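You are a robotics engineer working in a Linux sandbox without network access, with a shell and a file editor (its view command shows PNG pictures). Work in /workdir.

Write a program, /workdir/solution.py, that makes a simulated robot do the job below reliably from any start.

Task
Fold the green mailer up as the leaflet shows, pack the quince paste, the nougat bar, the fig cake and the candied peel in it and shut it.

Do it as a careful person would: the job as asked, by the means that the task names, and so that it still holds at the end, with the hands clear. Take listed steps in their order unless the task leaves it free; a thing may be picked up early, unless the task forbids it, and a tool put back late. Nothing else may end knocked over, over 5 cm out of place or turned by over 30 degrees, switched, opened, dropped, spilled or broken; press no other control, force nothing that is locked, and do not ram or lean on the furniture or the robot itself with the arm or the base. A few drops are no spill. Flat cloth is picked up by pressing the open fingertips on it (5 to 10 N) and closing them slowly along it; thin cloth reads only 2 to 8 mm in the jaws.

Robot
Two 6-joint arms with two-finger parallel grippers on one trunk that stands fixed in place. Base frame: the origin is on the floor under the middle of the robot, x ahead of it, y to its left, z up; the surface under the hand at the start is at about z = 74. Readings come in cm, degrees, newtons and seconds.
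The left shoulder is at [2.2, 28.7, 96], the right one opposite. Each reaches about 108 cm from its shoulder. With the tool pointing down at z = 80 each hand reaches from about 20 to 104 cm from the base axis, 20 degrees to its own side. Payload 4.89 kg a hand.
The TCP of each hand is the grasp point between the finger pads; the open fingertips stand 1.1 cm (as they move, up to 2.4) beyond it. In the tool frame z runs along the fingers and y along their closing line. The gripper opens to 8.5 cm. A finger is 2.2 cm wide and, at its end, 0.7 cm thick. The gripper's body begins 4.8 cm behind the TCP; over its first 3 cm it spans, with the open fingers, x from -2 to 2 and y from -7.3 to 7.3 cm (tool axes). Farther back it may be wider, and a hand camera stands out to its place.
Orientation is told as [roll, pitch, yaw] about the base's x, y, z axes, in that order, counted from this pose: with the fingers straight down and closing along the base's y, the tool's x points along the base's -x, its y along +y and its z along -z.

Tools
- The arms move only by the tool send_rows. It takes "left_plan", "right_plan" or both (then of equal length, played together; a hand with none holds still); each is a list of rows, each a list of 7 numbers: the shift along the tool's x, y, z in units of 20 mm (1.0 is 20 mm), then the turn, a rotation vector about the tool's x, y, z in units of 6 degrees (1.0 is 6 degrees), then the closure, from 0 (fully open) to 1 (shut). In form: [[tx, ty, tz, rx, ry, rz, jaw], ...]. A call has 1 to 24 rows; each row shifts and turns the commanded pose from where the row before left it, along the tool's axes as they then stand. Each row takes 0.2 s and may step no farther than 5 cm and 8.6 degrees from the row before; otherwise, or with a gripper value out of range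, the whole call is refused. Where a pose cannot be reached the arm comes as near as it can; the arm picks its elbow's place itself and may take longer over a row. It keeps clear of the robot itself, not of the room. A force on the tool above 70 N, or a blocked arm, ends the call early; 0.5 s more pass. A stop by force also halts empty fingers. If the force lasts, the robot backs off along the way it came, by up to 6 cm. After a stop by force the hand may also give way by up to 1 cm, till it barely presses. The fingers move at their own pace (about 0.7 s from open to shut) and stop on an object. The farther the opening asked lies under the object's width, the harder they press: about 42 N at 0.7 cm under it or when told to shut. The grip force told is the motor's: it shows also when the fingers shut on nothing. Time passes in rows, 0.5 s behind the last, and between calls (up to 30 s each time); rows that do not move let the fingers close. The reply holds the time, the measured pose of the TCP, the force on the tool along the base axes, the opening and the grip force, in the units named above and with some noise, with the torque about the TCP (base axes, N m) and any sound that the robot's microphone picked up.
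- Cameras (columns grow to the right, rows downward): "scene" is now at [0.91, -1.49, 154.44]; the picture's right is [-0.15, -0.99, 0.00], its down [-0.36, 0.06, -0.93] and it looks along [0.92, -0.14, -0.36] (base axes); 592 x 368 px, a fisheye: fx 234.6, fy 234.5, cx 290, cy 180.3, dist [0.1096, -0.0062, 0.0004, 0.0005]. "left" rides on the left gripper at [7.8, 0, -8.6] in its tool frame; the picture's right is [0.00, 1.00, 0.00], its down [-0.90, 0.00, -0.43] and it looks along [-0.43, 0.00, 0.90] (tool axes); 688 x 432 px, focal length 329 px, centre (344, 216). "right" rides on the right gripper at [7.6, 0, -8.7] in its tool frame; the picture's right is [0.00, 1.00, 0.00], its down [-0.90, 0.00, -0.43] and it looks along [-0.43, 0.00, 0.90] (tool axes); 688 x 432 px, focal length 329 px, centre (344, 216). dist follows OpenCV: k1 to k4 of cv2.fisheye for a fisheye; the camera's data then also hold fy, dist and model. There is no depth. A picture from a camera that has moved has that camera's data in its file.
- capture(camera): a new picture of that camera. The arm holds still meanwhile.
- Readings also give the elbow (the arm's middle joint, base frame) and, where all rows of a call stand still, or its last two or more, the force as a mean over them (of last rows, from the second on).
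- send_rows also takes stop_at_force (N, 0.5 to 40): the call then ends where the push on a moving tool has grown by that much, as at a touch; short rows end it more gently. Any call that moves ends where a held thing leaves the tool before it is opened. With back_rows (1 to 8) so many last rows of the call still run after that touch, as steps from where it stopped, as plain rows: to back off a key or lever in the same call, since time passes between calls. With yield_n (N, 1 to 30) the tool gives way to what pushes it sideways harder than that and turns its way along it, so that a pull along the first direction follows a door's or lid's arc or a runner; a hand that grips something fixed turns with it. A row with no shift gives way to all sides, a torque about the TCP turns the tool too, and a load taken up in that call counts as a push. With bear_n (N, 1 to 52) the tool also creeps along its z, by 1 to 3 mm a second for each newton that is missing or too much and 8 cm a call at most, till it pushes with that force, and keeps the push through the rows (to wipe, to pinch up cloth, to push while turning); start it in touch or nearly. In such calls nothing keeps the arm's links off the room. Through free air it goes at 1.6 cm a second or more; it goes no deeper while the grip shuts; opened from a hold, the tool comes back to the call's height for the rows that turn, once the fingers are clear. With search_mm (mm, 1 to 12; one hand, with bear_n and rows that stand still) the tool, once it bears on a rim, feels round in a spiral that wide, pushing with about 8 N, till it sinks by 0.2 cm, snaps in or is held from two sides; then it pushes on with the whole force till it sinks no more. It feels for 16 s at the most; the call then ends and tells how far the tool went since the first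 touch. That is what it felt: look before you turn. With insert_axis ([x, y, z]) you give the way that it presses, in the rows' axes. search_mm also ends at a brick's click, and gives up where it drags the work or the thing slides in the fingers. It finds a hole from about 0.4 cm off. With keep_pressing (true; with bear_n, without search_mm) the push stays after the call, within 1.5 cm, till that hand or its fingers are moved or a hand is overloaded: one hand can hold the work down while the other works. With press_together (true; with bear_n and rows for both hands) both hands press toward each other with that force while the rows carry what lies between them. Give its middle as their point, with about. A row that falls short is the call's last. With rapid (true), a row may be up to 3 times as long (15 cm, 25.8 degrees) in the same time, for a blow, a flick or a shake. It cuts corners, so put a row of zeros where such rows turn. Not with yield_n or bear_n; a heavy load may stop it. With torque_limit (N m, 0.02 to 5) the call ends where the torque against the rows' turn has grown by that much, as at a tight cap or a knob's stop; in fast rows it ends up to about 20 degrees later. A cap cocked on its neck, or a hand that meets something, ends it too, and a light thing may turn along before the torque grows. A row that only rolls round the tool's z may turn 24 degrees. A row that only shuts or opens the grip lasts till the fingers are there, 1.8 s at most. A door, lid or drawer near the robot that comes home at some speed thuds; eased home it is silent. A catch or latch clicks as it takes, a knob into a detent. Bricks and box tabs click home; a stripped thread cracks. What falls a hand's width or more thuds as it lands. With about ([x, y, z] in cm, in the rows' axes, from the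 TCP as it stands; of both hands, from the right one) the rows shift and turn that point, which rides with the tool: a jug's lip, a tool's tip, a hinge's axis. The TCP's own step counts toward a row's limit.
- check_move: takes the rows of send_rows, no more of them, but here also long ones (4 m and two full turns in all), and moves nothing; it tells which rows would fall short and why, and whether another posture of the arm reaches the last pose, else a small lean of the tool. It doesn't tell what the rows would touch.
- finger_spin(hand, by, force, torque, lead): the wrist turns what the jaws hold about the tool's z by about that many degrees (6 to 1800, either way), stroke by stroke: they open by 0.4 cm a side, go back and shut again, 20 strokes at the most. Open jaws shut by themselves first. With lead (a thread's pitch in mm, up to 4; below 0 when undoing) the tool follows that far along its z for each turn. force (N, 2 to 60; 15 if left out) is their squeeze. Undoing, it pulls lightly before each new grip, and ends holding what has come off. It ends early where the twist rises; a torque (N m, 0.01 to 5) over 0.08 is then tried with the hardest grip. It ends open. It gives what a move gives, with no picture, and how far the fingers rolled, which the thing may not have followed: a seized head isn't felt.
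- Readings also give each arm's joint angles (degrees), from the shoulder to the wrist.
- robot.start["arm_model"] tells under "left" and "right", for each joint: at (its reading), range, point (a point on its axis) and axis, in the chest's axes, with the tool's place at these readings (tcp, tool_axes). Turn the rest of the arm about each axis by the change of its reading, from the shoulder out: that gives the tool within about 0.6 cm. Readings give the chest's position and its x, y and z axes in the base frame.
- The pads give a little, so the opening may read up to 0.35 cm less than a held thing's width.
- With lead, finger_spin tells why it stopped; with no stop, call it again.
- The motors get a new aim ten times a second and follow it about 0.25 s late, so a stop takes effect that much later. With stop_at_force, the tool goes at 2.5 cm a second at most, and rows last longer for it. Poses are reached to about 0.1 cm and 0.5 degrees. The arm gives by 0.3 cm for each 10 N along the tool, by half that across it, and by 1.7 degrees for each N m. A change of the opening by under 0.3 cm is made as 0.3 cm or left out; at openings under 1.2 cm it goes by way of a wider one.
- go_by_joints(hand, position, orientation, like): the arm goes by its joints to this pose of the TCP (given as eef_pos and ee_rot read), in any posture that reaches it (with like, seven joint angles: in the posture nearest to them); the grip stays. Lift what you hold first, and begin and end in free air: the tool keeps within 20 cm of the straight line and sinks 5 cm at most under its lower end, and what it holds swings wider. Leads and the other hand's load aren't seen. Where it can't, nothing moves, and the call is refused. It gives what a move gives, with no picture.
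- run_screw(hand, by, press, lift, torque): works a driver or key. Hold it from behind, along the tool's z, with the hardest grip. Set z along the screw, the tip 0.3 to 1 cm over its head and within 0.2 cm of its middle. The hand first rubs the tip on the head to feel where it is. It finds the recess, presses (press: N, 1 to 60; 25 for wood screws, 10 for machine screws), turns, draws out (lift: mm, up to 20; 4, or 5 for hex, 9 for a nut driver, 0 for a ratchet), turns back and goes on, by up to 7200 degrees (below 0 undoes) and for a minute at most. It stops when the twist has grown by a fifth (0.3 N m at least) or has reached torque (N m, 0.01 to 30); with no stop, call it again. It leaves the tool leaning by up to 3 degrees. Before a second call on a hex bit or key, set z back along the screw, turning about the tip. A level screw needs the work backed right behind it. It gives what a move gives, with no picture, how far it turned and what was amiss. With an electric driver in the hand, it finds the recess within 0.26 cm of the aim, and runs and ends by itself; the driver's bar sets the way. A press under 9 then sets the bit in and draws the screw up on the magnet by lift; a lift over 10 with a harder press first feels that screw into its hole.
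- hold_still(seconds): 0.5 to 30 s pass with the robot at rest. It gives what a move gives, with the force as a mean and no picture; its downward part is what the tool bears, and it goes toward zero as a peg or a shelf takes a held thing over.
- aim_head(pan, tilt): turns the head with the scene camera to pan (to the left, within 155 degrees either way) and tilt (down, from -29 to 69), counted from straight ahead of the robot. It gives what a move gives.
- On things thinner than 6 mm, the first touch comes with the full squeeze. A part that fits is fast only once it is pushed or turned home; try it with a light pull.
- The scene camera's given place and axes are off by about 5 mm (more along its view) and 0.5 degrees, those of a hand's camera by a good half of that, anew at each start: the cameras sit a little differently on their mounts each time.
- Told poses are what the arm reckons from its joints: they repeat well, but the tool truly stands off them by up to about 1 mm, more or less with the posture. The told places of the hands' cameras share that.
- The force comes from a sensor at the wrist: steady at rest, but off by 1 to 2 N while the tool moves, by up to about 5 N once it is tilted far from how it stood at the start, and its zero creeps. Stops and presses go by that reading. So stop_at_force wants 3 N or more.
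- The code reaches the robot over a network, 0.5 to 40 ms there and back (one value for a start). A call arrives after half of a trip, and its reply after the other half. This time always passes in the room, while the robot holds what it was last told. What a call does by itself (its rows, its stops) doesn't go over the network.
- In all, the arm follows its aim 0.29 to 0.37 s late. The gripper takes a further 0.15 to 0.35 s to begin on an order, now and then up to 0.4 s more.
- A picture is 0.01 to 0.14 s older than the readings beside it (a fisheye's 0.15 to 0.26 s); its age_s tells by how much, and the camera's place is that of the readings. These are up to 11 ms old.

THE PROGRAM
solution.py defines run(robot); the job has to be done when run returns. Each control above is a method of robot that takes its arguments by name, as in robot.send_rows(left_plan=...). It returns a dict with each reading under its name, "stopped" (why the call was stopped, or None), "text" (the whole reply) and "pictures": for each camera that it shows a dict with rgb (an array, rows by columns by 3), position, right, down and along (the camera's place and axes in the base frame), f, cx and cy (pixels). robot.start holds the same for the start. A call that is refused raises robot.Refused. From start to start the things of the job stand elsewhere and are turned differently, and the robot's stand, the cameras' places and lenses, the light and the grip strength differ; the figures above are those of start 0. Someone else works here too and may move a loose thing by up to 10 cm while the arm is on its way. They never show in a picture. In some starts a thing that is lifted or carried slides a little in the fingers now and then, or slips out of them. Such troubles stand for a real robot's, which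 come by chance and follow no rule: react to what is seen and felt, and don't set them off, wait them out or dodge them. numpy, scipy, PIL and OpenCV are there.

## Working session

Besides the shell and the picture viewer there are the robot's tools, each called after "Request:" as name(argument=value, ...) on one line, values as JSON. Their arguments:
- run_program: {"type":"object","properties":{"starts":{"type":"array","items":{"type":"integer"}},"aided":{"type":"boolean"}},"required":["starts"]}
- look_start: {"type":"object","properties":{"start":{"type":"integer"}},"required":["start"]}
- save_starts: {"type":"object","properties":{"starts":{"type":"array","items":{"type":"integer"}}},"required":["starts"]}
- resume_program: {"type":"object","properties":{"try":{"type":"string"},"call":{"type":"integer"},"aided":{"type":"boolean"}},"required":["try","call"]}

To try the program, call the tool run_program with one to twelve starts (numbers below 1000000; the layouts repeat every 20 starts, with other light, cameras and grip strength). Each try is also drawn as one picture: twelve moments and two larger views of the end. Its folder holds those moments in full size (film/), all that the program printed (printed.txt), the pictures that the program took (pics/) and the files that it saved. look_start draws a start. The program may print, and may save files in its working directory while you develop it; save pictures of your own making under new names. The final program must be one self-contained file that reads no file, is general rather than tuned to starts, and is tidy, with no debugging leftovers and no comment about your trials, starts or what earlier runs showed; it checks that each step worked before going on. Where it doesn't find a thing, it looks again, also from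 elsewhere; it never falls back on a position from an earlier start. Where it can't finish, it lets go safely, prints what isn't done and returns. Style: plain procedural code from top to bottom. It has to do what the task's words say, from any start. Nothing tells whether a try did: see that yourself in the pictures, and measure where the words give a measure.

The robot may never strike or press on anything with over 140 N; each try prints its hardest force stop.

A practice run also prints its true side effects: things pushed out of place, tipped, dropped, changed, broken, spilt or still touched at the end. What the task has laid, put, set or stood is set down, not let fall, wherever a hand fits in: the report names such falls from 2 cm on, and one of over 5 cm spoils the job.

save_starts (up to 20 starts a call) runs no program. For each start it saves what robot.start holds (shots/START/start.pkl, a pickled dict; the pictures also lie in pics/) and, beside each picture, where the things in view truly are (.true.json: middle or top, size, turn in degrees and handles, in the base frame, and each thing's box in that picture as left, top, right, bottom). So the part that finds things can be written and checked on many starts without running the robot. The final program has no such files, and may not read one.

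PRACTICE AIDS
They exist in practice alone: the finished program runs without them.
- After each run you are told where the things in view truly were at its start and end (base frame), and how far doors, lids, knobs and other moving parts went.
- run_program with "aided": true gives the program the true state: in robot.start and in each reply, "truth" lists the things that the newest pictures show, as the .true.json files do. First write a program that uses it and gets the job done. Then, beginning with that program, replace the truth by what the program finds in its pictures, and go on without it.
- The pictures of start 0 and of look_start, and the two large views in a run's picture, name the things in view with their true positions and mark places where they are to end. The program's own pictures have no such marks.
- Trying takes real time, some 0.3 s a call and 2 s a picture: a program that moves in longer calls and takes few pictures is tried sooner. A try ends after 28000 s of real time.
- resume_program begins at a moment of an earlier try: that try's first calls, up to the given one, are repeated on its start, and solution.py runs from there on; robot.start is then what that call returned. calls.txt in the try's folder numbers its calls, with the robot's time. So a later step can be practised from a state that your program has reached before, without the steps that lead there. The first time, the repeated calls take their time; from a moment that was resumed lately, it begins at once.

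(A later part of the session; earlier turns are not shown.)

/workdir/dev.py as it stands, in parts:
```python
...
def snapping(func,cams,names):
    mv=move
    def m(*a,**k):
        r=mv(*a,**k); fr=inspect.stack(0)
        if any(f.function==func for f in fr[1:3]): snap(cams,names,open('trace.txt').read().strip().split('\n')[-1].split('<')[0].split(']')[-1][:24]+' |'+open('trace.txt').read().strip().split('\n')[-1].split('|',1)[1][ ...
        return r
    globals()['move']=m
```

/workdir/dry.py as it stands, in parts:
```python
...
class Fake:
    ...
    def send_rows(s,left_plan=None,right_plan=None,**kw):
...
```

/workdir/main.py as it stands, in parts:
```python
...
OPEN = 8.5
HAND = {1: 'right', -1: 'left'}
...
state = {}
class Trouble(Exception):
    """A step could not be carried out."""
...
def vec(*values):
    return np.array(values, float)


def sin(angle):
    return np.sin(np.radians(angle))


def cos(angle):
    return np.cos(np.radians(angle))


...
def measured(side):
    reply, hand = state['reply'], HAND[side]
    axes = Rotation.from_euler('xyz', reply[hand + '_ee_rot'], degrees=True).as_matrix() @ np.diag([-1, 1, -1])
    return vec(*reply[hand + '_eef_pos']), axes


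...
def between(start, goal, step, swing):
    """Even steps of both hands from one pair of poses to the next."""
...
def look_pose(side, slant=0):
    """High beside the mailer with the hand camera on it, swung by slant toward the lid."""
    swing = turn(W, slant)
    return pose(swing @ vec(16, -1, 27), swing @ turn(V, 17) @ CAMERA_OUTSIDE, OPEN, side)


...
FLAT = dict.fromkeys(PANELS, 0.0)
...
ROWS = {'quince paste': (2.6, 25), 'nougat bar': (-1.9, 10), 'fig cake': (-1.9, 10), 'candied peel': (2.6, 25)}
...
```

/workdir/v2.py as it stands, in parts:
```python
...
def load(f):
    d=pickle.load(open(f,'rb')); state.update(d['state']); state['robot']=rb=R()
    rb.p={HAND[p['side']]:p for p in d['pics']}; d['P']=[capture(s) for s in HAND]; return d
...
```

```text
truly, at the start (base frame, cm): green mailer middle [71.4, 10.8, 74.1], turned -35.0 degrees; quince paste middle [69.4, 40.1, 74.9], turned -168.0 degrees; green mailer inside top [71.6, 11.1, 74.3], turned -35.0 degrees; nougat bar middle [78.6, 47.9, 74.8], turned 165.0 degrees; fig cake middle [60.2, -17.9, 74.9], turned -171.0 degrees; candied peel middle [88.0, -13.4, 74.8], turned 122.0 degrees; green mailer left lid wing middle [72.1, 31.0, 74.1], turned to 0.0 degrees (shut 90.0, open 0.0); green mailer front wall middle [66.6, 3.8, 74.1], turned to 0.0 degrees (shut 90.0, open 0.0); green mailer left back ear middle [66.3, 24.5, 74.1], turned to 0.0 degrees (shut 90.0, open 0.0); green mailer left inner wall middle [55.6, 21.7, 74.1], turned to 0.0 degrees (shut 90.0, open 0.0); green mailer left front ear middle [56.8, 10.7, 74.1], turned to -0.0 degrees (shut 90.0, open 0.0); green mailer left wall top middle [58.2, 19.9, 74.1], turned to 0.0 degrees (shut 90.0, open 0.0); green mailer right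 front ear middle [76.5, -2.9, 74.1], turned to -0.0 degrees (shut 90.0, open 0.0); green mailer left outer wall middle [60.9, 18.0, 74.1], turned to -0.0 degrees (shut 90.0, open 0.0); green mailer lid middle [81.0, 24.8, 74.1], turned to -0.0 degrees (shut 90.0, open 0.0); green mailer tuck flap middle [85.6, 31.4, 74.1], turned to -0.0 degrees (shut 90.0, open 0.0)
truly, at the end (base frame, cm): green mailer left wall top middle [62.1, 9.3, 80.0], turned to 84.1 degrees (shut 90.0, open 0.0); green mailer right wall top middle [62.6, -9.7, 79.9], turned to 92.8 degrees (shut 90.0, open 0.0); green mailer right lid wing middle [62.6, -8.8, 77.6], turned to 93.3 degrees (shut 90.0, open 0.0); green mailer left lid wing middle [62.1, 8.3, 77.6], turned to 94.1 degrees (shut 90.0, open 0.0); green mailer right outer wall middle [62.6, -10.1, 77.1], turned to 89.5 degrees (shut 90.0, open 0.0); green mailer left outer wall middle [62.0, 9.6, 77.1], turned to 89.5 degrees (shut 90.0, open 0.0); green mailer left inner wall middle [62.1, 8.9, 77.2], turned to 95.1 degrees (shut 90.0, open 0.0); green mailer right inner wall middle [62.6, -9.4, 77.1], turned to 86.5 degrees (shut 90.0, open 0.0); green mailer lid middle [62.4, -0.2, 79.8], turned to 90.8 degrees (shut 90.0, open 0.0); green mailer tuck flap middle [57.0, -0.4, 77.0], turned to 88.8 degrees (shut 90.0, open 0.0); green mailer front wall middle [56.7, -0.4, 77.0], turned to 89.2 degrees (shut 90.0, open 0.0); green mailer back wall middle [67.9, 0.0, 77.1], turned to 91.2 degrees (shut 90.0, open 0.0)
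truly, parts that move: green mailer left lid wing turns from 90 (shut) to 0 (open) degrees: 0 at the start, 0 to 159.5 on the way, 94.1 at the end; green mailer front wall turns from 90 (shut) to 0 (open) degrees: 0 at the start, -0.5 to 142.1 on the way, 89.2 at the end; green mailer left back ear turns from 90 (shut) to 0 (open) degrees: 0 at the start, -47.2 to 142 on the way, 89.5 at the end; green mailer left inner wall turns from 90 (shut) to 0 (open) degrees: 0 at the start, 0 to 110.3 on the way, 95.1 at the end; green mailer left front ear turns from 90 (shut) to 0 (open) degrees: -0 at the start, -16.2 to 149.9 on the way, 89.5 at the end; green mailer left wall top turns from 90 (shut) to 0 (open) degrees: 0 at the start, -0.6 to 93.3 on the way, 84.1 at the end; green mailer right front ear turns from 90 (shut) to 0 (open) degrees: -0 at the start, -16.2 to 146.3 on the way, 89.5 at the end; green mailer left outer wall turns from 90 (shut) to 0 (open) degrees: -0 at the start, -0 to 90.4 on the way, 89.5 at the end
The mailer is folded, packed and shut.

start 510: the program ran to its end; ended at 840 s after 388 calls; force stops 0; side effects: none; picture: runs/084_start510/film.png
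truly, at the start (base frame, cm): green mailer middle [65.8, 8.8, 74.1], turned -96.0 degrees; quince paste middle [62.2, 42.5, 74.9], turned 165.0 degrees; green mailer inside top [66.2, 8.8, 74.3], turned -96.0 degrees; nougat bar middle [83.1, 28.2, 74.8], turned 66.0 degrees; fig cake middle [56.4, -20.1, 74.9], turned -91.0 degrees; candied peel middle [61.3, -30.5, 74.8], turned 104.0 degrees; green mailer right inner wall middle [63.7, -10.2, 74.1], turned to 0.0 degrees (shut 90.0, open 0.0); green mailer right front ear middle [56.1, -2.2, 74.1], turned to -0.0 degrees (shut 90.0, open 0.0); green mailer right wall top middle [64.0, -7.1, 74.1], turned to 0.0 degrees (shut 90.0, open 0.0); green mailer right outer wall middle [64.4, -3.8, 74.1], turned to -0.0 degrees (shut 90.0, open 0.0); green mailer right back ear middle [72.9, -4.0, 74.1], turned to 0.0 degrees (shut 90.0, open 0.0); green mailer left inner wall middle [67.9, 27.9, 74.1], turned to 0.0 degrees (shut 90.0, open 0.0); green mailer left front ear middle [58.8, 21.7, 74.1], turned to -0.0 degrees (shut 90.0, open 0.0); green mailer left wall top middle [67.6, 24.7, 74.1], turned to 0.0 degrees (shut 90.0, open 0.0); green mailer front wall middle [57.3, 9.8, 74.1], turned to 0.0 degrees (shut 90.0, open 0.0); green mailer left outer wall middle [67.2, 21.5, 74.1], turned to -0.0 degrees (shut 90.0, open 0.0)
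truly, at the end (base frame, cm): green mailer left wall top middle [58.5, 9.3, 80.0], turned to 87.0 degrees (shut 90.0, open 0.0); green mailer right wall top middle [58.1, -9.8, 80.0], turned to 88.9 degrees (shut 90.0, open 0.0); green mailer left lid wing middle [58.5, 8.3, 77.6], turned to 93.5 degrees (shut 90.0, open 0.0); green mailer right lid wing middle [58.1, -8.9, 77.6], turned to 91.1 degrees (shut 90.0, open 0.0); green mailer left outer wall middle [58.5, 9.6, 77.1], turned to 89.5 degrees (shut 90.0, open 0.0); green mailer right outer wall middle [58.1, -10.1, 77.1], turned to 89.5 degrees (shut 90.0, open 0.0); green mailer left inner wall middle [58.5, 8.9, 77.1], turned to 92.3 degrees (shut 90.0, open 0.0); green mailer right inner wall middle [58.1, -9.4, 77.1], turned to 90.4 degrees (shut 90.0, open 0.0); green mailer lid middle [58.3, -0.2, 79.7], turned to 91.1 degrees (shut 90.0, open 0.0); green mailer front wall middle [52.6, -0.1, 77.0], turned to 89.1 degrees (shut 90.0, open 0.0); green mailer tuck flap middle [52.9, -0.1, 76.9], turned to 88.5 degrees (shut 90.0, open 0.0); green mailer back wall middle [63.9, -0.3, 77.1], turned to 91.3 degrees (shut 90.0, open 0.0)
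truly, parts that move: green mailer right inner wall turns from 90 (shut) to 0 (open) degrees: 0 at the start, 0 to 109.9 on the way, 90.4 at the end; green mailer right front ear turns from 90 (shut) to 0 (open) degrees: -0 at the start, -21.6 to 148.4 on the way, 89.5 at the end; green mailer right wall top turns from 90 (shut) to 0 (open) degrees: 0 at the start, 0 to 99.6 on the way, 88.9 at the end; green mailer right outer wall turns from 90 (shut) to 0 (open) degrees: -0 at the start, -0 to 90.4 on the way, 89.5 at the end; green mailer right back ear turns from 90 (shut) to 0 (open) degrees: 0 at the start, -48.7 to 145.8 on the way, 89.5 at the end; green mailer left inner wall turns from 90 (shut) to 0 (open) degrees: 0 at the start, 0 to 111.3 on the way, 92.3 at the end; green mailer left front ear turns from 90 (shut) to 0 (open) degrees: -0 at the start, -21.6 to 147.7 on the way, 89.5 at the end; green mailer left wall top turns from 90 (shut) to 0 (open) degrees: 0 at the start, -0.7 to 93.6 on the way, 87 at the end
Backing off: stopped in row 22 (left hand): the held thing left the tool; the commanded pose is now the measured one
The mailer is folded, packed and shut.

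start 511: the program ran to its end; ended at 890 s after 400 calls; force stops 0; side effects: none; picture: runs/084_start511/film.png
truly, at the start (base frame, cm): green mailer middle [74.6, -6.3, 74.1], turned 96.0 degrees; quince paste middle [88.6, 13.7, 74.9], turned -25.0 degrees; green mailer inside top [74.2, -6.3, 74.3], turned 96.0 degrees; nougat bar middle [75.3, 23.7, 74.8], turned -43.0 degrees; fig cake middle [66.4, -48.5, 74.9], turned -54.0 degrees; candied peel middle [88.5, -32.6, 74.8], turned 165.0 degrees; green mailer left lid wing middle [58.9, -18.9, 74.1], turned to 0.0 degrees (shut 90.0, open 0.0); green mailer left back ear middle [67.6, -19.1, 74.1], turned to 0.0 degrees (shut 90.0, open 0.0); green mailer right inner wall middle [72.6, 12.8, 74.1], turned to 0.0 degrees (shut 90.0, open 0.0); green mailer right wall top middle [72.9, 9.6, 74.1], turned to 0.0 degrees (shut 90.0, open 0.0); green mailer left inner wall middle [76.7, -25.3, 74.1], turned to 0.0 degrees (shut 90.0, open 0.0); green mailer left wall top middle [76.4, -22.2, 74.1], turned to 0.0 degrees (shut 90.0, open 0.0); green mailer right back ear middle [65.0, 4.7, 74.1], turned to 0.0 degrees (shut 90.0, open 0.0); green mailer right outer wall middle [73.3, 6.4, 74.1], turned to -0.0 degrees (shut 90.0, open 0.0); green mailer left outer wall middle [76.0, -19.0, 74.1], turned to -0.0 degrees (shut 90.0, open 0.0); green mailer tuck flap middle [49.8, -9.0, 74.1], turned to -0.0 degrees (shut 90.0, open 0.0)
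truly, at the end (base frame, cm): green mailer right wall top middle [58.9, -9.0, 80.0], turned to 88.4 degrees (shut 90.0, open 0.0); green mailer left wall top middle [57.8, 10.0, 79.9], turned to 92.1 degrees (shut 90.0, open 0.0); green mailer right lid wing middle [58.9, -8.1, 77.6], turned to 93.1 degrees (shut 90.0, open 0.0); green mailer right outer wall middle [58.9, -9.4, 77.1], turned to 89.5 degrees (shut 90.0, open 0.0); green mailer left lid wing middle [57.9, 9.1, 77.6], turned to 92.1 degrees (shut 90.0, open 0.0); green mailer right inner wall middle [58.9, -8.6, 77.1], turned to 90.8 degrees (shut 90.0, open 0.0); green mailer left outer wall middle [57.8, 10.3, 77.1], turned to 89.5 degrees (shut 90.0, open 0.0); green mailer left inner wall middle [57.8, 9.6, 77.1], turned to 87.2 degrees (shut 90.0, open 0.0); green mailer lid middle [58.4, 0.5, 79.7], turned to 91.2 degrees (shut 90.0, open 0.0); green mailer front wall middle [52.7, 0.1, 77.0], turned to 89.2 degrees (shut 90.0, open 0.0); green mailer tuck flap middle [53.0, 0.2, 76.9], turned to 88.4 degrees (shut 90.0, open 0.0); green mailer back wall middle [63.9, 0.8, 77.1], turned to 91.2 degrees (shut 90.0, open 0.0)
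truly, parts that move: green mailer left lid wing turns from 90 (shut) to 0 (open) degrees: 0 at the start, 0 to 156.2 on the way, 92.1 at the end; green mailer left back ear turns from 90 (shut) to 0 (open) degrees: 0 at the start, -50.3 to 158.1 on the way, 89.5 at the end; green mailer right inner wall turns from 90 (shut) to 0 (open) degrees: 0 at the start, 0 to 109.8 on the way, 90.8 at the end; green mailer right wall top turns from 90 (shut) to 0 (open) degrees: 0 at the start, 0 to 99.4 on the way, 88.4 at the end; green mailer left inner wall turns from 90 (shut) to 0 (open) degrees: 0 at the start, 0 to 110.6 on the way, 87.2 at the end; green mailer left wall top turns from 90 (shut) to 0 (open) degrees: 0 at the start, -0.8 to 93.8 on the way, 92.1 at the end; green mailer right back ear turns from 90 (shut) to 0 (open) degrees: 0 at the start, -50.3 to 141.8 on the way, 89.5 at the end; green mailer right outer wall turns from 90 (shut) to 0 (open) degrees: -0 at the start, -0 to 90.4 on the way, 89.5 at the end
Backing off: the fingertips caught while sliding the flat mailer
The mailer is folded, packed and shut.
```

View /workdir/runs/084_start500/film.png

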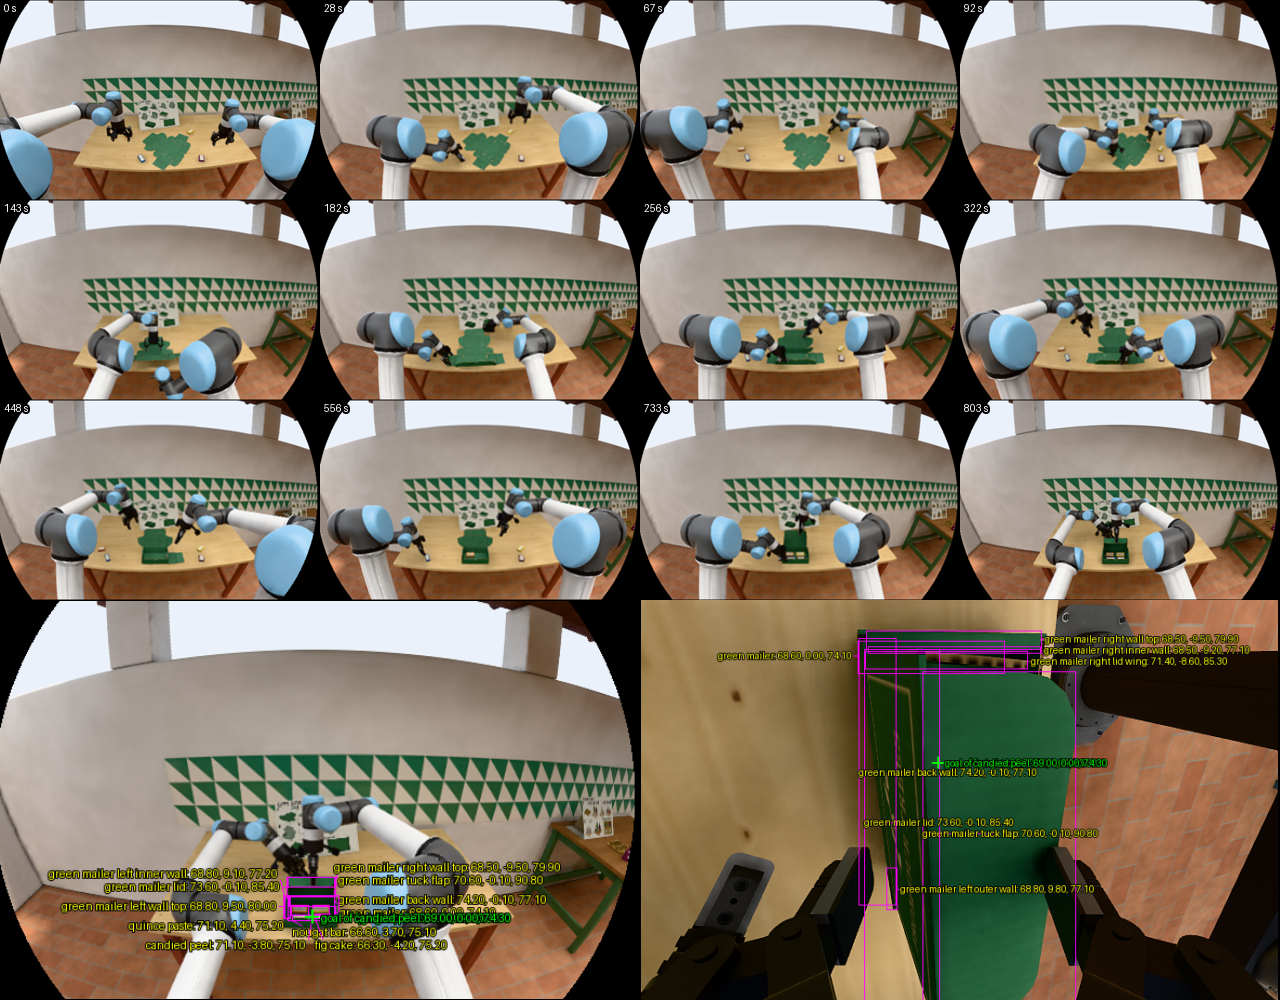

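```bash
cd /workdir && tail -22 runs/084_start500/calls.txt | awk '{printf "%s | ", $0} NR%4==0{print ""}'; echo; cat rl.sh rp.sh tr.sh; python - <<'EOF'
import json,glob
for s in (500,501,503,507):
    j=json.load(open(f'/workdir/runs/084_start{s}/pics/000_scene.json')); print(s,j['position'])
EOF
```

```text
346 763.5 s send_rows | 347 766.0 s send_rows | 348 768.4 s send_rows | 349 771.0 s send_rows | 
350 773.6 s send_rows | 351 775.0 s send_rows | 352 776.5 s send_rows | 353 777.9 s send_rows | 
354 779.5 s send_rows | 355 781.1 s send_rows | 356 782.8 s send_rows | 357 784.2 s send_rows | 
358 785.6 s send_rows | 359 787.6 s send_rows | 360 789.0 s send_rows | 361 794.4 s send_rows | 
362 796.0 s send_rows | 363 797.0 s send_rows | 364 799.0 s send_rows | 365 799.8 s send_rows | 
366 801.9 s send_rows | 367 802.7 s send_rows | 
d=$(ls -d /workdir/runs/* | tail -1); cut -c1-240 $d/log.txt
sh rl.sh | grep -v -e sweets | sed -E 's/; the commanded.*//; s/the force on the tool changed by as much as was asked/TOUCH/' | cut -c1-130
# tr.sh run from to
awk -v a=$2 -v b=$3 '{k=substr($1,2)+0} k>=a&&k<=b' /workdir/runs/$1/trace.txt | sed -E 's/<fold_side:[0-9]+//; s/<(fold|pack|shut)_box:[0-9]+//; s/roll_side_wall//; s/; the commanded.*//; s/stopped in row//; s/the force on the tool changed by as much as was asked/TOUCH/; s/the held thing left the tool/LEFT/' | cut -c1-170
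500 [0.99, -0.05, 154.16]
501 [0.94, -0.24, 152.87]
503 [-0.75, 0.42, 149.84]
507 [-1.33, 1.53, 149.28]
```

```bash
cd /workdir && cp main.py main_v5.py && cat > solution.py <<'EOF'
def run(robot):
    print(robot.start['text'])
EOF
```

```text
(no output)
```

Request:
resume_program(try="084_start500", call=363)

```text
start 500: the program ran to its end; ended at 797 s after 0 calls; force stops 0; side effects: gift box lid is still touched; gift box flap is still touched; picture: runs/085_start500/film.png
truly, at the start (base frame, cm): green mailer middle [77.8, -14.6, 74.1], turned -36.0 degrees; quince paste middle [95.0, 26.1, 74.9], turned 106.0 degrees; green mailer inside top [78.0, -14.2, 74.3], turned -36.0 degrees; nougat bar middle [67.8, 10.9, 74.8], turned -150.0 degrees; fig cake middle [65.7, -35.8, 74.9], turned 165.0 degrees; candied peel middle [99.5, -34.8, 74.8], turned 132.0 degrees; green mailer front wall middle [72.8, -21.4, 74.1], turned to 0.0 degrees (shut 90.0, open 0.0); green mailer left front ear middle [63.2, -14.2, 74.1], turned to -0.0 degrees (shut 90.0, open 0.0); green mailer left inner wall middle [62.4, -3.2, 74.1], turned to 0.0 degrees (shut 90.0, open 0.0); green mailer right front ear middle [82.5, -28.4, 74.1], turned to -0.0 degrees (shut 90.0, open 0.0); green mailer left lid wing middle [79.2, 5.6, 74.1], turned to 0.0 degrees (shut 90.0, open 0.0); green mailer left back ear middle [73.1, -0.7, 74.1], turned to 0.0 degrees (shut 90.0, open 0.0); green mailer left wall top middle [64.9, -5.1, 74.1], turned to 0.0 degrees (shut 90.0, open 0.0); green mailer left outer wall middle [67.5, -7.0, 74.1], turned to -0.0 degrees (shut 90.0, open 0.0); green mailer right outer wall middle [88.1, -22.1, 74.1], turned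 to -0.0 degrees (shut 90.0, open 0.0)
truly, at the end (base frame, cm): green mailer middle [68.6, 0.0, 74.1], turned -91.0 degrees; quince paste middle [71.1, 4.4, 75.2], turned 88.0 degrees; green mailer inside top [69.0, 0.0, 74.3], turned -91.0 degrees; nougat bar middle [66.6, 3.7, 75.1], turned -91.0 degrees; fig cake middle [66.3, -4.2, 75.2], turned 89.0 degrees; candied peel middle [71.1, -3.8, 75.1], turned 90.0 degrees; green mailer tuck flap middle [70.0, -0.1, 88.5], turned to 130.3 degrees (shut 90.0, open 0.0); green mailer lid middle [72.8, -0.1, 85.3], turned to 12.5 degrees (shut 90.0, open 0.0); green mailer right lid wing middle [70.6, -8.6, 84.9], turned to 93.8 degrees (shut 90.0, open 0.0); green mailer back wall middle [74.2, -0.1, 77.1], turned to 91.3 degrees (shut 90.0, open 0.0); green mailer left lid wing middle [70.9, 8.6, 84.9], turned to 91.8 degrees (shut 90.0, open 0.0); green mailer right wall top middle [68.5, -9.5, 79.9], turned to 91.6 degrees (shut 90.0, open 0.0); green mailer left wall top middle [68.8, 9.5, 80.0], turned to 78.5 degrees (shut 90.0, open 0.0); green mailer left back ear middle [71.9, 9.4, 76.9], turned to 89.5 degrees (shut 90.0, open 0.0); green mailer front wall middle [63.0, 0.1, 77.0], turned to 90.1 degrees (shut 90.0, open 0.0); green mailer right inner wall middle [68.5, -9.2, 77.1], turned to 87.7 degrees (shut 90.0, open 0.0)
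truly, parts that move: green mailer front wall turns from 90 (shut) to 0 (open) degrees: 0 at the start, 0 to 143.4 on the way, 90.1 at the end; green mailer left front ear turns from 90 (shut) to 0 (open) degrees: -0 at the start, -19.7 to 145.9 on the way, 89.5 at the end; green mailer left inner wall turns from 90 (shut) to 0 (open) degrees: 0 at the start, 0 to 110.1 on the way, 100.6 at the end; green mailer right front ear turns from 90 (shut) to 0 (open) degrees: -0 at the start, -19.7 to 148.2 on the way, 89.5 at the end; green mailer left lid wing turns from 90 (shut) to 0 (open) degrees: 0 at the start, 0 to 155.7 on the way, 91.8 at the end; green mailer left back ear turns from 90 (shut) to 0 (open) degrees: 0 at the start, -50.7 to 147.3 on the way, 89.5 at the end; green mailer left wall top turns from 90 (shut) to 0 (open) degrees: 0 at the start, -0.6 to 81.2 on the way, 78.5 at the end; green mailer left outer wall turns from 90 (shut) to 0 (open) degrees: -0 at the start, -0 to 90.4 on the way, 89.6 at the end
clock: 797.0
left_eef_pos: [82.65, 2.33, 82.0]
left_ee_rot: [-53.8, 0.1, -34.7]
left_contact_force: [-0.4, -0.6, -0.9]
left_torque: [-0.02, 0.01, 0.03]
left_finger_gap: 0.0
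left_finger_force: 32.4
left_joint angles: [6.6, 85.4, 0.0, 1.1, 53.8, 44.6, -42.1]
left_elbow: [48.0, 36.5, 99.4]
right_eef_pos: [71.44, -0.91, 88.58]
right_ee_rot: [17.4, 0.2, 89.2]
right_contact_force: [0.3, -0.3, 0.4]
right_torque: [0.01, -0.08, 0.0]
right_finger_gap: 4.07
right_finger_force: 2.6
right_joint angles: [20.2, 53.6, 0.0, 46.3, 83.5, 84.0, -69.8]
right_elbow: [37.79, -29.52, 121.2]
left joints allow a turn about the tool's z of: [130.0, -210.0]
right joints allow a turn about the tool's z of: [240.0, -100.0]
chest position: [-0.0, 0.01, 95.99]
chest axes: [[1.0, 0.0, 0.0], [0.0, 1.0, 0.0], [0.0, 0.0, 1.0]]
head pan, tilt: [-0.3, 23.0]
stopped in row 2 (right hand): the force on the tool changed by as much as was asked; the commanded pose now lies on the row's line, as far along as the tool got
```

```bash
cd /workdir && cp main.py solution.py; ls shots | head -50 | tr '\n' ' '; python - <<'EOF'
import pickle,glob
d=pickle.load(open('/workdir/shots/0/start.pkl','rb'))
print(d['arm_model']['left'])
EOF
grep -h "calibrate" runs/*/log.txt | sed -E 's/.*edge ([0-9.]+).*/\1/' | cut -c1-4 | sort -n | tr '\n' ' '; ls *.py
```

```text
0 1 10 11 12 13 14 15 16 17 18 19 2 3 4 5 6 7 8 9 {'at': [15.82, 7.53, 0.0, 95.14, 102.68, 89.96, 15.71], 'range': [[-170.0, 170.0], [-95.0, 112.0], [0.0, 0.0], [2.0, 164.0], [-66.0, 273.0], [-170.0, 170.0], [-175.0, 175.0]], 'point': [[6.0, 42.0, 0.0], [2.24, 28.72, 0.0], [2.24, 28.72, 0.0], [11.16, 39.81, 42.13], [47.96, 29.38, 33.54], [44.5, 17.16, 33.54], [54.12, 14.43, 23.54]], 'axis': [[0.0, 0.0, -1.0], [0.2726, 0.9621, 0.0], [0.0, 0.0, 0.0], [0.2726, 0.9621, 0.0], [-0.2726, -0.9621, 0.0], [0.9621, -0.2726, 0.0002], [0.0, 0.0008, 1.0]], 'slides': [False, False, False, False, False, False, False], 'tcp': [54.12, 14.42, 9.33],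 'tool_axes': [[-1.0, 0.0019, 0.0], [0.0019, 1.0, -0.0008], [0.0, -0.0008, -1.0]]}
37.7 37.9 38.0 38.0 38.1 38.2 42.9 43.0 43.1 43.1 43.1 43.2 47.9 47.9 48.0 48.0 48.0 48.0 48.0 48.1 48.1 48.1 48.1 48.1 48.1 48.1 48.2 48.2 48.2 48.2 48.2 48.2 48.2 48.2 48.3 48.3 52.8 53.0 53.0 53.0 53.0 53.0 53.0 53.0 53.0 53.1 53.1 53.1 53.1 53.1 53.1 53.1 53.1 53.2 53.2 53.2 53.3 58.0 58.1 58.1 c1.py
cam.py
d1.py
d2.py
dev.py
drop.py
dry.py
e1.py
e2.py
ed.py
lib0.py
m2.py
main.py
main_v1.py
main_v2.py
main_v3.py
main_v4.py
main_v5.py
mont.py
ops.py
ops_old.py
ov.py
p1_base.py
p2_see.py
p3_clear.py
p4_fold.py
p5_pack.py
p6_lid.py
p7_run.py
solution.py
summ.py
t.py
t2.py
t3.py
t4.py
t5.py
t6.py
v1.py
v2.py
v3.py
v4.py
v5.py
v6.py
```

```bash
cd /workdir && cat > reach.py <<'EOF'
import sys,inspect,collections
exec(compile(open('/workdir/main.py').read(),'main.py','exec'))
def margin(side,p,R):
    m=vec(1,-side,1); p=p*m; z=R[:,2]*m
    A=vec(6,42,96); p5=p-24.21*z-A
    r=np.hypot(*p5[:2]); th=np.arctan2(p5[1],p5[0])+np.arcsin(13.4/r)
    e=vec(np.cos(th),np.sin(th),0); n=vec(-e[1],e[0],0)
    a5=np.cross(z,n); s5=np.linalg.norm(a5); a5/=s5
    p4=p5-10*a5
    return 81.69-np.hypot(p4@e,p4[2]), np.degrees(np.arcsin(min(1,s5)))
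REC={}
def move(ways,step=4.,swing=8.,hold=0,touch=None,carrying=False):
    fr=[f for f in inspect.stack(0) if f.filename=='main.py'][:2]
    key='<'.join(f'{f.function}:{f.lineno}' for f in fr)
    ways={s:w if isinstance(w,list) else [w] for s,w in ways.items()}
    todo=[state['aim']]
    for k in range(max(map(len,ways.values()))):
        goal={s:ways[s][min(k,len(ways[s])-1)] if s in ways else state['aim'][s] for s in HAND}
        todo+=between(todo[-1],goal,step,swing)
    for t in todo[1:]:
        for s in ways:
            REC[key,s]=min(REC.get((key,s),(99,0)),margin(s,*t[s][:2]))
    state['aim']=todo[-1]; return False
def wait(s): pass
def finger_gap(s): return .3
def holding(s): return True
def pick(name,side,pitch,q): return 0
def home(): state['aim']={s:look_pose(s) for s in HAND}
def job(edge,boxx,lim=5):
    REC.clear()
    state.update(reply={'right_finger_force':5,'left_finger_force':5},clicks=0,folds=dict(FLAT),edge=edge,place=vec(edge+8.6,0,-90),side={'quince paste':-1,'nougat bar':-1,'fig cake':1,'candied peel':1})
    F=state['folds']
    def do(f,*a): home(); f(*a); move({s:look_pose(s) for s in HAND})
    do(fold_front_wall); F['back wall']=33; do(fold_back_wall); F['back wall']=92
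    do(slide_box,vec(boxx,0,-90)); do(lean_lid_back); F['lid']=-7
    for s in HAND: do(fold_ears,s); do(fold_side,s)
    for n in ROWS: do(pack,n)
    for s in HAND: do(fold_wing,s)
    do(fold_tuck); F.update({'lid':-14,'tuck flap':72}); do(shut_lid); do(press_lid)
    F['lid']=60; do(open_lid)
    home(); move({1:look_pose(1,-75),-1:look_pose(-1,25)})
    print('edge',edge,'box',boxx)
    for k,v in sorted(REC.items(),key=lambda kv:kv[1])[:9]: print('  ',k,'%.1f %.0f'%v)
if __name__=='__main__':
    R=Rotation.from_euler('xyz',[-53.8,0.1,-34.7],degrees=True).as_matrix()@np.diag([-1,1,-1])
    print(margin(-1,vec(82.65,2.33,82),R))
    job(58.5,68.6)
EOF
python reach.py
```

```text
(np.float64(-0.0304193740877281), np.float64(44.66321514273273))
edge 58.5 box 68.6
   ('shut_lid:1047', -1) -0.7 43
   ('shut_lid:1055', -1) 0.3 43
   ('fold_front_wall:694', -1) 1.4 80
   ('fold_front_wall:711', -1) 1.5 80
   ('shut_lid:1040', 1) 2.1 81
   ('fold_front_wall:696', -1) 2.9 80
   ('shut_lid:1038', 1) 3.5 81
   ('shut_lid:1042', 1) 3.7 82
   ('shut_lid:1048', -1) 4.3 43
```

```bash
cd /workdir && cat > r2.py <<'EOF'
exec(open('reach.py').read().split("if __name__")[0].replace('[:9]','[:14]'))
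job(58.1,65.8); job(63,70.7)
EOF
python r2.py; sed -n '692,712p;1036,1056p' main.py | cut -c1-130; cat > solution.py <<'EOF'
exec(compile(open('/workdir/main.py').read(),'main.py','exec'))
def run(robot):
    state.update(robot=robot, reply=robot.start, clicks=0)
    state['aim'] = {side: (*measured(side), OPEN) for side in HAND}
    p,R,g=state['aim'][-1]
    for k in range(3):
        r=robot.send_rows(left_plan=[[*(R.T@vec(2,0,0)),0,0,0,0]]*(14 if k==0 else 1))
        print(r['stopped'],r['left_eef_pos'],r['left_ee_rot'],r['left_joint angles'],r['text'].split('head pan')[1])
    r=robot.send_rows(left_plan=[[*(R.T@vec(-2,0,0)),0,0,0,0]])
    print(r['stopped'],r['left_eef_pos'],r['left_ee_rot'],r['left_joint angles'],r['text'].split('head pan')[1])
EOF
```

```text
edge 58.1 box 65.8
   ('fold_front_wall:694', -1) 1.7 80
   ('fold_front_wall:711', -1) 1.9 80
   ('shut_lid:1047', -1) 2.1 43
   ('shut_lid:1055', -1) 3.1 43
   ('fold_front_wall:696', -1) 3.2 80
   ('shut_lid:1040', 1) 4.4 81
   ('fold_back_wall:727', 1) 5.5 45
   ('shut_lid:1038', 1) 5.9 81
   ('shut_lid:1042', 1) 6.0 82
   ('fold_back_wall:728', 1) 6.3 45
   ('fold_back_wall:725', 1) 6.5 45
   ('shut_lid:1048', -1) 7.1 43
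   ('shut_lid:1037', 1) 7.5 87
   ('fold_tuck:1000', 1) 9.4 79
edge 63 box 70.7
   ('shut_lid:1047', -1) -2.7 43
   ('fold_front_wall:694', -1) -2.6 80
   ('fold_front_wall:711', -1) -2.5 80
   ('shut_lid:1055', -1) -1.7 43
   ('fold_front_wall:696', -1) -1.1 80
   ('shut_lid:1040', 1) 0.2 81
   ('fold_back_wall:727', 1) 0.7 45
   ('fold_back_wall:728', 1) 1.4 45
   ('fold_back_wall:725', 1) 1.6 45
   ('shut_lid:1038', 1) 1.7 81
   ('shut_lid:1042', 1) 1.9 82
   ('shut_lid:1048', -1) 2.3 43
   ('shut_lid:1037', 1) 3.4 88
   ('fold_tuck:1000', 1) 5.3 79
    if state['folds']['back wall'] < 15:
        start_back_crease()
    move({-1: [pose((1, 3.6, 10), axes, OPEN, -1), pose((1, 3, 6), axes, OPEN, -1)],
          1: [under_front(2.4, 5.72, 0, 1.5, -3), under_front(2.4, 5.72, 0, 1.2, 3.2)]}, hold=1)
    move({-1: hold[1:]}, step=1, hold=1)
    move({1: under_front(2.4, 5.72, 0, 0.55, 3.6)}, step=0.5)
    move({1: shifted(state['aim'][1], 3.6 * W)}, step=0.6)

    def at(angle):
        if angle <= 60:
            return under_front(2.4, 5.72, angle, 0, 1.8)
        lean = turn(U, np.interp(angle, (60, 120), (30, 35))) @ CAMERA_FRONT
        return pushing(vec(2.4 * (150 - angle) / 90, -5.65, 0.15), vec(0, -cos(angle), sin(angle)),
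                       vec(0, sin(angle), cos(angle)), 3.8, lean)

    move({1: [at(angle) for angle in range(30, 136, 15)]}, step=1)
    move({1: [at(145), at(152)]}, step=0.3, hold=2)
    wait(6)
    move({1: [at(angle) for angle in range(140, 59, -20)] + [pose((8, -14, 11), turn(U, 20) @ CAMERA_FRONT)]})
    move({-1: [pose((1, 3.6, 9), axes, OPEN, -1), pose((8, 0, 19), turn(U, -15) @ CAMERA_FRONT, OPEN, -1)]}, step=3)

    grip_front(-1, **FRONT_CORNER)
    move({1: [behind(lean, 2, 7), behind(lean, 2)]}, step=3, hold=1)
    move({1: [behind(angle) for angle in np.linspace(lean, 12, 4)]}, step=1, hold=1)
    for gap in (7.5, 6.5, 5.6):
        move({1: behind(12, gap=gap)}, hold=3)
    for step in ((13, 72, 4.3), (14, 82, 4.2), (15, 92, 4.0), (16, 102, 3.7), (17, 111, 3.3)):
        move({1: astride(*step)}, step=0.7, swing=4, hold=3)
        if state['reply']['right_finger_force'] > 12:
            raise Trouble('the tuck flap is caught on its edge')
    let_go(-1, back=10)
    beside = pose((24, 8, 17), turn(W, 20) @ turn(V, 40) @ CAMERA_FRONT, 0, -1)
    move({-1: [aside(-1), beside, backstop(6, 3), backstop(1.5)]})
    move({-1: backstop()}, step=0.5, hold=1)
    move({1: [astride(angle, 111) for angle in (26, 35, 44, 53)]}, step=0.7, swing=4)
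    if move({1: [astride(angle, 111) for angle in (59, 65, 71)]}, step=0.4, swing=4, hold=1, touch=9):
        raise Trouble('the lid met something on its way down')
    move({1: [on_lid(72, 24, 4.2), on_lid(74, 10, 4.6)]}, step=0.5, swing=4)
    move({1: [on_lid(angle, 5, 5.5) for angle in (80, 86, 93)]}, step=0.3, swing=4, touch=14)
    wait(4)
    move({1: shifted(state['aim'][1], 8 * W), -1: [backstop(5, 3), beside]}, step=3)
```

Request:
resume_program(try="084_start500", call=1)

```text
start 500: the program ran to its end; ended at 8 s after 4 calls; force stops 0; side effects: none; picture: runs/086_start500/film.png
truly, at the start (base frame, cm): green mailer middle [77.8, -14.6, 74.1], turned -36.0 degrees; quince paste middle [95.0, 26.1, 74.9], turned 106.0 degrees; green mailer inside top [78.0, -14.2, 74.3], turned -36.0 degrees; nougat bar middle [67.8, 10.9, 74.8], turned -150.0 degrees; fig cake middle [65.7, -35.8, 74.9], turned 165.0 degrees; candied peel middle [99.5, -34.8, 74.8], turned 132.0 degrees; green mailer front wall middle [72.8, -21.4, 74.1], turned to 0.0 degrees (shut 90.0, open 0.0); green mailer left front ear middle [63.2, -14.2, 74.1], turned to -0.0 degrees (shut 90.0, open 0.0); green mailer left inner wall middle [62.4, -3.2, 74.1], turned to 0.0 degrees (shut 90.0, open 0.0); green mailer right front ear middle [82.5, -28.4, 74.1], turned to -0.0 degrees (shut 90.0, open 0.0); green mailer left lid wing middle [79.2, 5.6, 74.1], turned to 0.0 degrees (shut 90.0, open 0.0); green mailer left back ear middle [73.1, -0.7, 74.1], turned to 0.0 degrees (shut 90.0, open 0.0); green mailer left wall top middle [64.9, -5.1, 74.1], turned to 0.0 degrees (shut 90.0, open 0.0); green mailer left outer wall middle [67.5, -7.0, 74.1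], turned to -0.0 degrees (shut 90.0, open 0.0); green mailer right outer wall middle [88.1, -22.1, 74.1], turned to -0.0 degrees (shut 90.0, open 0.0)
truly, at the end (base frame, cm): green mailer middle [77.8, -14.6, 74.1], turned -36.0 degrees; quince paste middle [95.0, 26.1, 74.9], turned 106.0 degrees; green mailer inside top [78.0, -14.2, 74.3], turned -36.0 degrees; nougat bar middle [67.8, 10.9, 74.8], turned -150.0 degrees; fig cake middle [65.7, -35.8, 74.9], turned 165.0 degrees; candied peel middle [99.5, -34.8, 74.8], turned 132.0 degrees; green mailer left front ear middle [63.2, -14.2, 74.1], turned to -0.0 degrees (shut 90.0, open 0.0); green mailer left lid wing middle [79.2, 5.6, 74.1], turned to 0.0 degrees (shut 90.0, open 0.0); green mailer tuck flap middle [92.6, 5.6, 74.1], turned to -0.0 degrees (shut 90.0, open 0.0); green mailer front wall middle [72.8, -21.4, 74.1], turned to 0.0 degrees (shut 90.0, open 0.0); green mailer lid middle [87.9, -0.9, 74.1], turned to -0.0 degrees (shut 90.0, open 0.0)
truly, parts that move: green mailer front wall turns from 90 (shut) to 0 (open) degrees: 0 at the start, 0 to 0 on the way, 0 at the end; green mailer left front ear turns from 90 (shut) to 0 (open) degrees: -0 at the start, -0 to -0 on the way, -0 at the end; green mailer left inner wall turns from 90 (shut) to 0 (open) degrees: 0 at the start, 0 to 0 on the way, 0 at the end; green mailer right front ear turns from 90 (shut) to 0 (open) degrees: -0 at the start, -0 to -0 on the way, -0 at the end; green mailer left lid wing turns from 90 (shut) to 0 (open) degrees: 0 at the start, 0 to 0 on the way, 0 at the end; green mailer left back ear turns from 90 (shut) to 0 (open) degrees: 0 at the start, 0 to 0 on the way, 0 at the end; green mailer left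 wall top turns from 90 (shut) to 0 (open) degrees: 0 at the start, 0 to 0 on the way, 0 at the end; green mailer left outer wall turns from 90 (shut) to 0 (open) degrees: -0 at the start, -0 to -0 on the way, -0 at the end
None [89.15, 27.85, 108.05] [0.0, -0.2, 0.1] [0.5, 63.1, 0.0, 1.2, 64.5, 90.0, 0.6] , tilt: [-0.3, 23.0]
None [89.29, 27.85, 108.05] [-0.1, -0.4, 0.0] [0.5, 63.2, 0.0, 1.1, 64.7, 89.9, 0.6] , tilt: [-0.3, 23.0]
None [89.43, 27.84, 108.0] [-0.1, -0.6, 0.0] [0.5, 63.2, 0.0, 1.1, 65.0, 89.9, 0.5] , tilt: [-0.3, 23.0]
None [85.5, 27.88, 107.89] [-0.1, -0.5, 0.1] [0.5, 46.3, 0.0, 33.9, 80.7, 89.9, 0.6] , tilt: [-0.3, 23.0]
```

```bash
cd /workdir && grep -h -o "[^|]*\(out of reach\|short\)[^|]*" runs/*/trace.txt runs/*/log.txt runs/*/printed.txt 2>/dev/null | sed -E 's/[0-9]+(\.[0-9]+)?/N/g' | cut -c1-330 | sort | uniq -c | sort -rn | head -8; cat ed.py; grep -n "def move" -A32 p1_base.py | head -5
```

```text
      2 RuntimeError: short
      1 The hands could not be drawn clear: a pose is out of reach
      1 Not done: shut it (a pose is out of reach).
      1 Backing off: a pose is out of reach
def sub(f,a,b,n=1):
    s=open(f).read(); assert s.count(a)>=1,(f,a); assert n==0 or s.count(a)==n,(f,a,s.count(a)); open(f,'w').write(s.replace(a,b))
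def between(f,a,b,new):
    s=open(f).read(); i=s.index(a); j=s.index(b,i) if b else len(s); open(f,'w').write(s[:i]+new+s[j:])
153:def move(ways, step=4.0, swing=8.0, hold=0, touch=None, carrying=False):
154-    """Lead the hands, given as {side: pose or list of poses}, along their ways together.
155-
156-    With touch, the move ends where it meets that force and True is returned.
157-    """
```

```bash
cd /workdir && python - <<'EOF'
import glob
for d in sorted(glob.glob('runs/081_*')+glob.glob('runs/084_*')):
    L=[l.split() for l in open(d+'/calls.txt')]
    segs=[];n=0
    for l in L:
        if l[3]=='capture':
            if n: segs.append((n,int(l[0])))
            n=0
        else: n+=1
    print(d[5:],[s for s in segs if s[0]>=24 and s[0]<60])
EOF
```

```text
081_start403 [(33, 188), (34, 224), (27, 358)]
081_start404 [(32, 197), (34, 233), (26, 377)]
081_start407 [(32, 187), (32, 221), (27, 357)]
081_start409 [(32, 189), (32, 223), (26, 358)]
081_start412 [(34, 216), (33, 251), (26, 401)]
081_start413 [(33, 206), (33, 241), (26, 376)]
081_start414 [(33, 187), (35, 224), (26, 359)]
081_start415 [(32, 187), (33, 222), (27, 357)]
081_start416 [(32, 204), (32, 238), (26, 372)]
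081_start417 [(35, 227), (34, 263), (27, 400)]
081_start418 [(32, 200), (33, 235), (27, 369)]
081_start419 [(32, 216), (32, 250), (26, 384)]
084_start500 [(37, 204), (32, 238)]
084_start501 [(32, 198), (32, 232), (27, 367)]
084_start502 [(34, 188), (34, 224), (28, 362)]
084_start503 [(33, 188), (33, 223), (27, 357)]
084_start504 [(33, 198), (33, 233), (26, 368)]
084_start505 [(32, 197), (32, 231), (28, 368)]
084_start506 [(33, 199), (33, 234), (27, 369)]
084_start507 [(32, 178), (33, 213), (26, 348)]
084_start508 [(33, 218), (33, 253), (28, 389)]
084_start509 [(32, 197), (33, 232), (27, 368)]
084_start510 [(32, 197), (33, 232), (26, 386)]
084_start511 [(34, 228), (32, 262), (26, 398)]
```

```bash
cd /workdir && cat > solution.py <<'EOF'
exec(compile(open('/workdir/dev.py').read(),'dev.py','exec'))
def pack_box(): raise Trouble('dev stop')
snapping('roll_side_wall',['right'],['left inner','left wall top'])
EOF
```

```text
(no output)
```

Request:
run_program(starts=[500], aided=true)

```text
start 500: the program ran to its end; ended at 538 s after 303 calls; force stops 0; side effects: none; picture: runs/087_start500/film.png
truly, at the start (base frame, cm): green mailer middle [77.8, -14.6, 74.1], turned -36.0 degrees; quince paste middle [95.0, 26.1, 74.9], turned 106.0 degrees; green mailer inside top [78.0, -14.2, 74.3], turned -36.0 degrees; nougat bar middle [67.8, 10.9, 74.8], turned -150.0 degrees; fig cake middle [65.7, -35.8, 74.9], turned 165.0 degrees; candied peel middle [99.5, -34.8, 74.8], turned 132.0 degrees; green mailer front wall middle [72.8, -21.4, 74.1], turned to 0.0 degrees (shut 90.0, open 0.0); green mailer left front ear middle [63.2, -14.2, 74.1], turned to -0.0 degrees (shut 90.0, open 0.0); green mailer left inner wall middle [62.4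, -3.2, 74.1], turned to 0.0 degrees (shut 90.0, open 0.0); green mailer right front ear middle [82.5, -28.4, 74.1], turned to -0.0 degrees (shut 90.0, open 0.0); green mailer left lid wing middle [79.2, 5.6, 74.1], turned to 0.0 degrees (shut 90.0, open 0.0); green mailer left back ear middle [73.1, -0.7, 74.1], turned to 0.0 degrees (shut 90.0, open 0.0); green mailer left wall top middle [64.9, -5.1, 74.1], turned to 0.0 degrees (shut 90.0, open 0.0); green mailer left outer wall middle [67.5, -7.0, 74.1], turned to -0.0 degrees (shut 90.0, open 0.0); green mailer right outer wall middle [88.1, -22.1, 74.1], turned to -0.0 degrees (shut 90.0, open 0.0)
truly, at the end (base frame, cm): green mailer middle [68.9, -0.1, 74.1], turned -90.0 degrees; quince paste middle [75.9, 46.0, 74.9], turned 106.0 degrees; green mailer inside top [69.3, -0.1, 74.3], turned -90.0 degrees; nougat bar middle [67.2, 37.9, 74.8], turned -150.0 degrees; fig cake middle [67.0, -46.3, 74.9], turned 165.0 degrees; candied peel middle [75.9, -38.1, 74.8], turned 132.0 degrees; green mailer right lid wing middle [75.9, -10.9, 85.4], turned to 0.0 degrees (shut 90.0, open 0.0); green mailer left lid wing middle [75.8, 10.8, 85.4], turned to 0.1 degrees (shut 90.0, open 0.0); green mailer tuck flap middle [77.6, 0.0, 93.1], turned to -0.4 degrees (shut 90.0, open 0.0); green mailer left wall top middle [68.9, 9.5, 80.0], turned to 83.6 degrees (shut 90.0, open 0.0); green mailer right wall top middle [69.0, -9.6, 80.0], turned to 90.1 degrees (shut 90.0, open 0.0); green mailer lid middle [75.8, 0.0, 85.3], turned to -12.0 degrees (shut 90.0, open 0.0); green mailer right outer wall middle [69.0, -9.9, 77.1], turned to 89.5 degrees (shut 90.0, open 0.0); green mailer left outer wall middle [68.9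, 9.8, 77.1], turned to 89.5 degrees (shut 90.0, open 0.0); green mailer left inner wall middle [68.9, 9.1, 77.2], turned to 95.7 degrees (shut 90.0, open 0.0); green mailer right inner wall middle [69.0, -9.2, 77.1], turned to 89.2 degrees (shut 90.0, open 0.0)
truly, parts that move: green mailer front wall turns from 90 (shut) to 0 (open) degrees: 0 at the start, 0 to 144.3 on the way, 89.9 at the end; green mailer left front ear turns from 90 (shut) to 0 (open) degrees: -0 at the start, -22.1 to 145.2 on the way, 89.5 at the end; green mailer left inner wall turns from 90 (shut) to 0 (open) degrees: 0 at the start, 0 to 110.6 on the way, 95.7 at the end; green mailer right front ear turns from 90 (shut) to 0 (open) degrees: -0 at the start, -22.1 to 149.5 on the way, 89.5 at the end; green mailer left lid wing turns from 90 (shut) to 0 (open) degrees: 0 at the start, 0 to 0.1 on the way, 0.1 at the end; green mailer left back ear turns from 90 (shut) to 0 (open) degrees: 0 at the start, -49 to 145.1 on the way, 89.5 at the end; green mailer left wall top turns from 90 (shut) to 0 (open) degrees: 0 at the start, -0.6 to 90.7 on the way, 83.6 at the end; green mailer left outer wall turns from 90 (shut) to 0 (open) degrees: -0 at the start, -0 to 90.4 on the way, 89.5 at the end
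Not done: pack it, shut it (dev stop).
```

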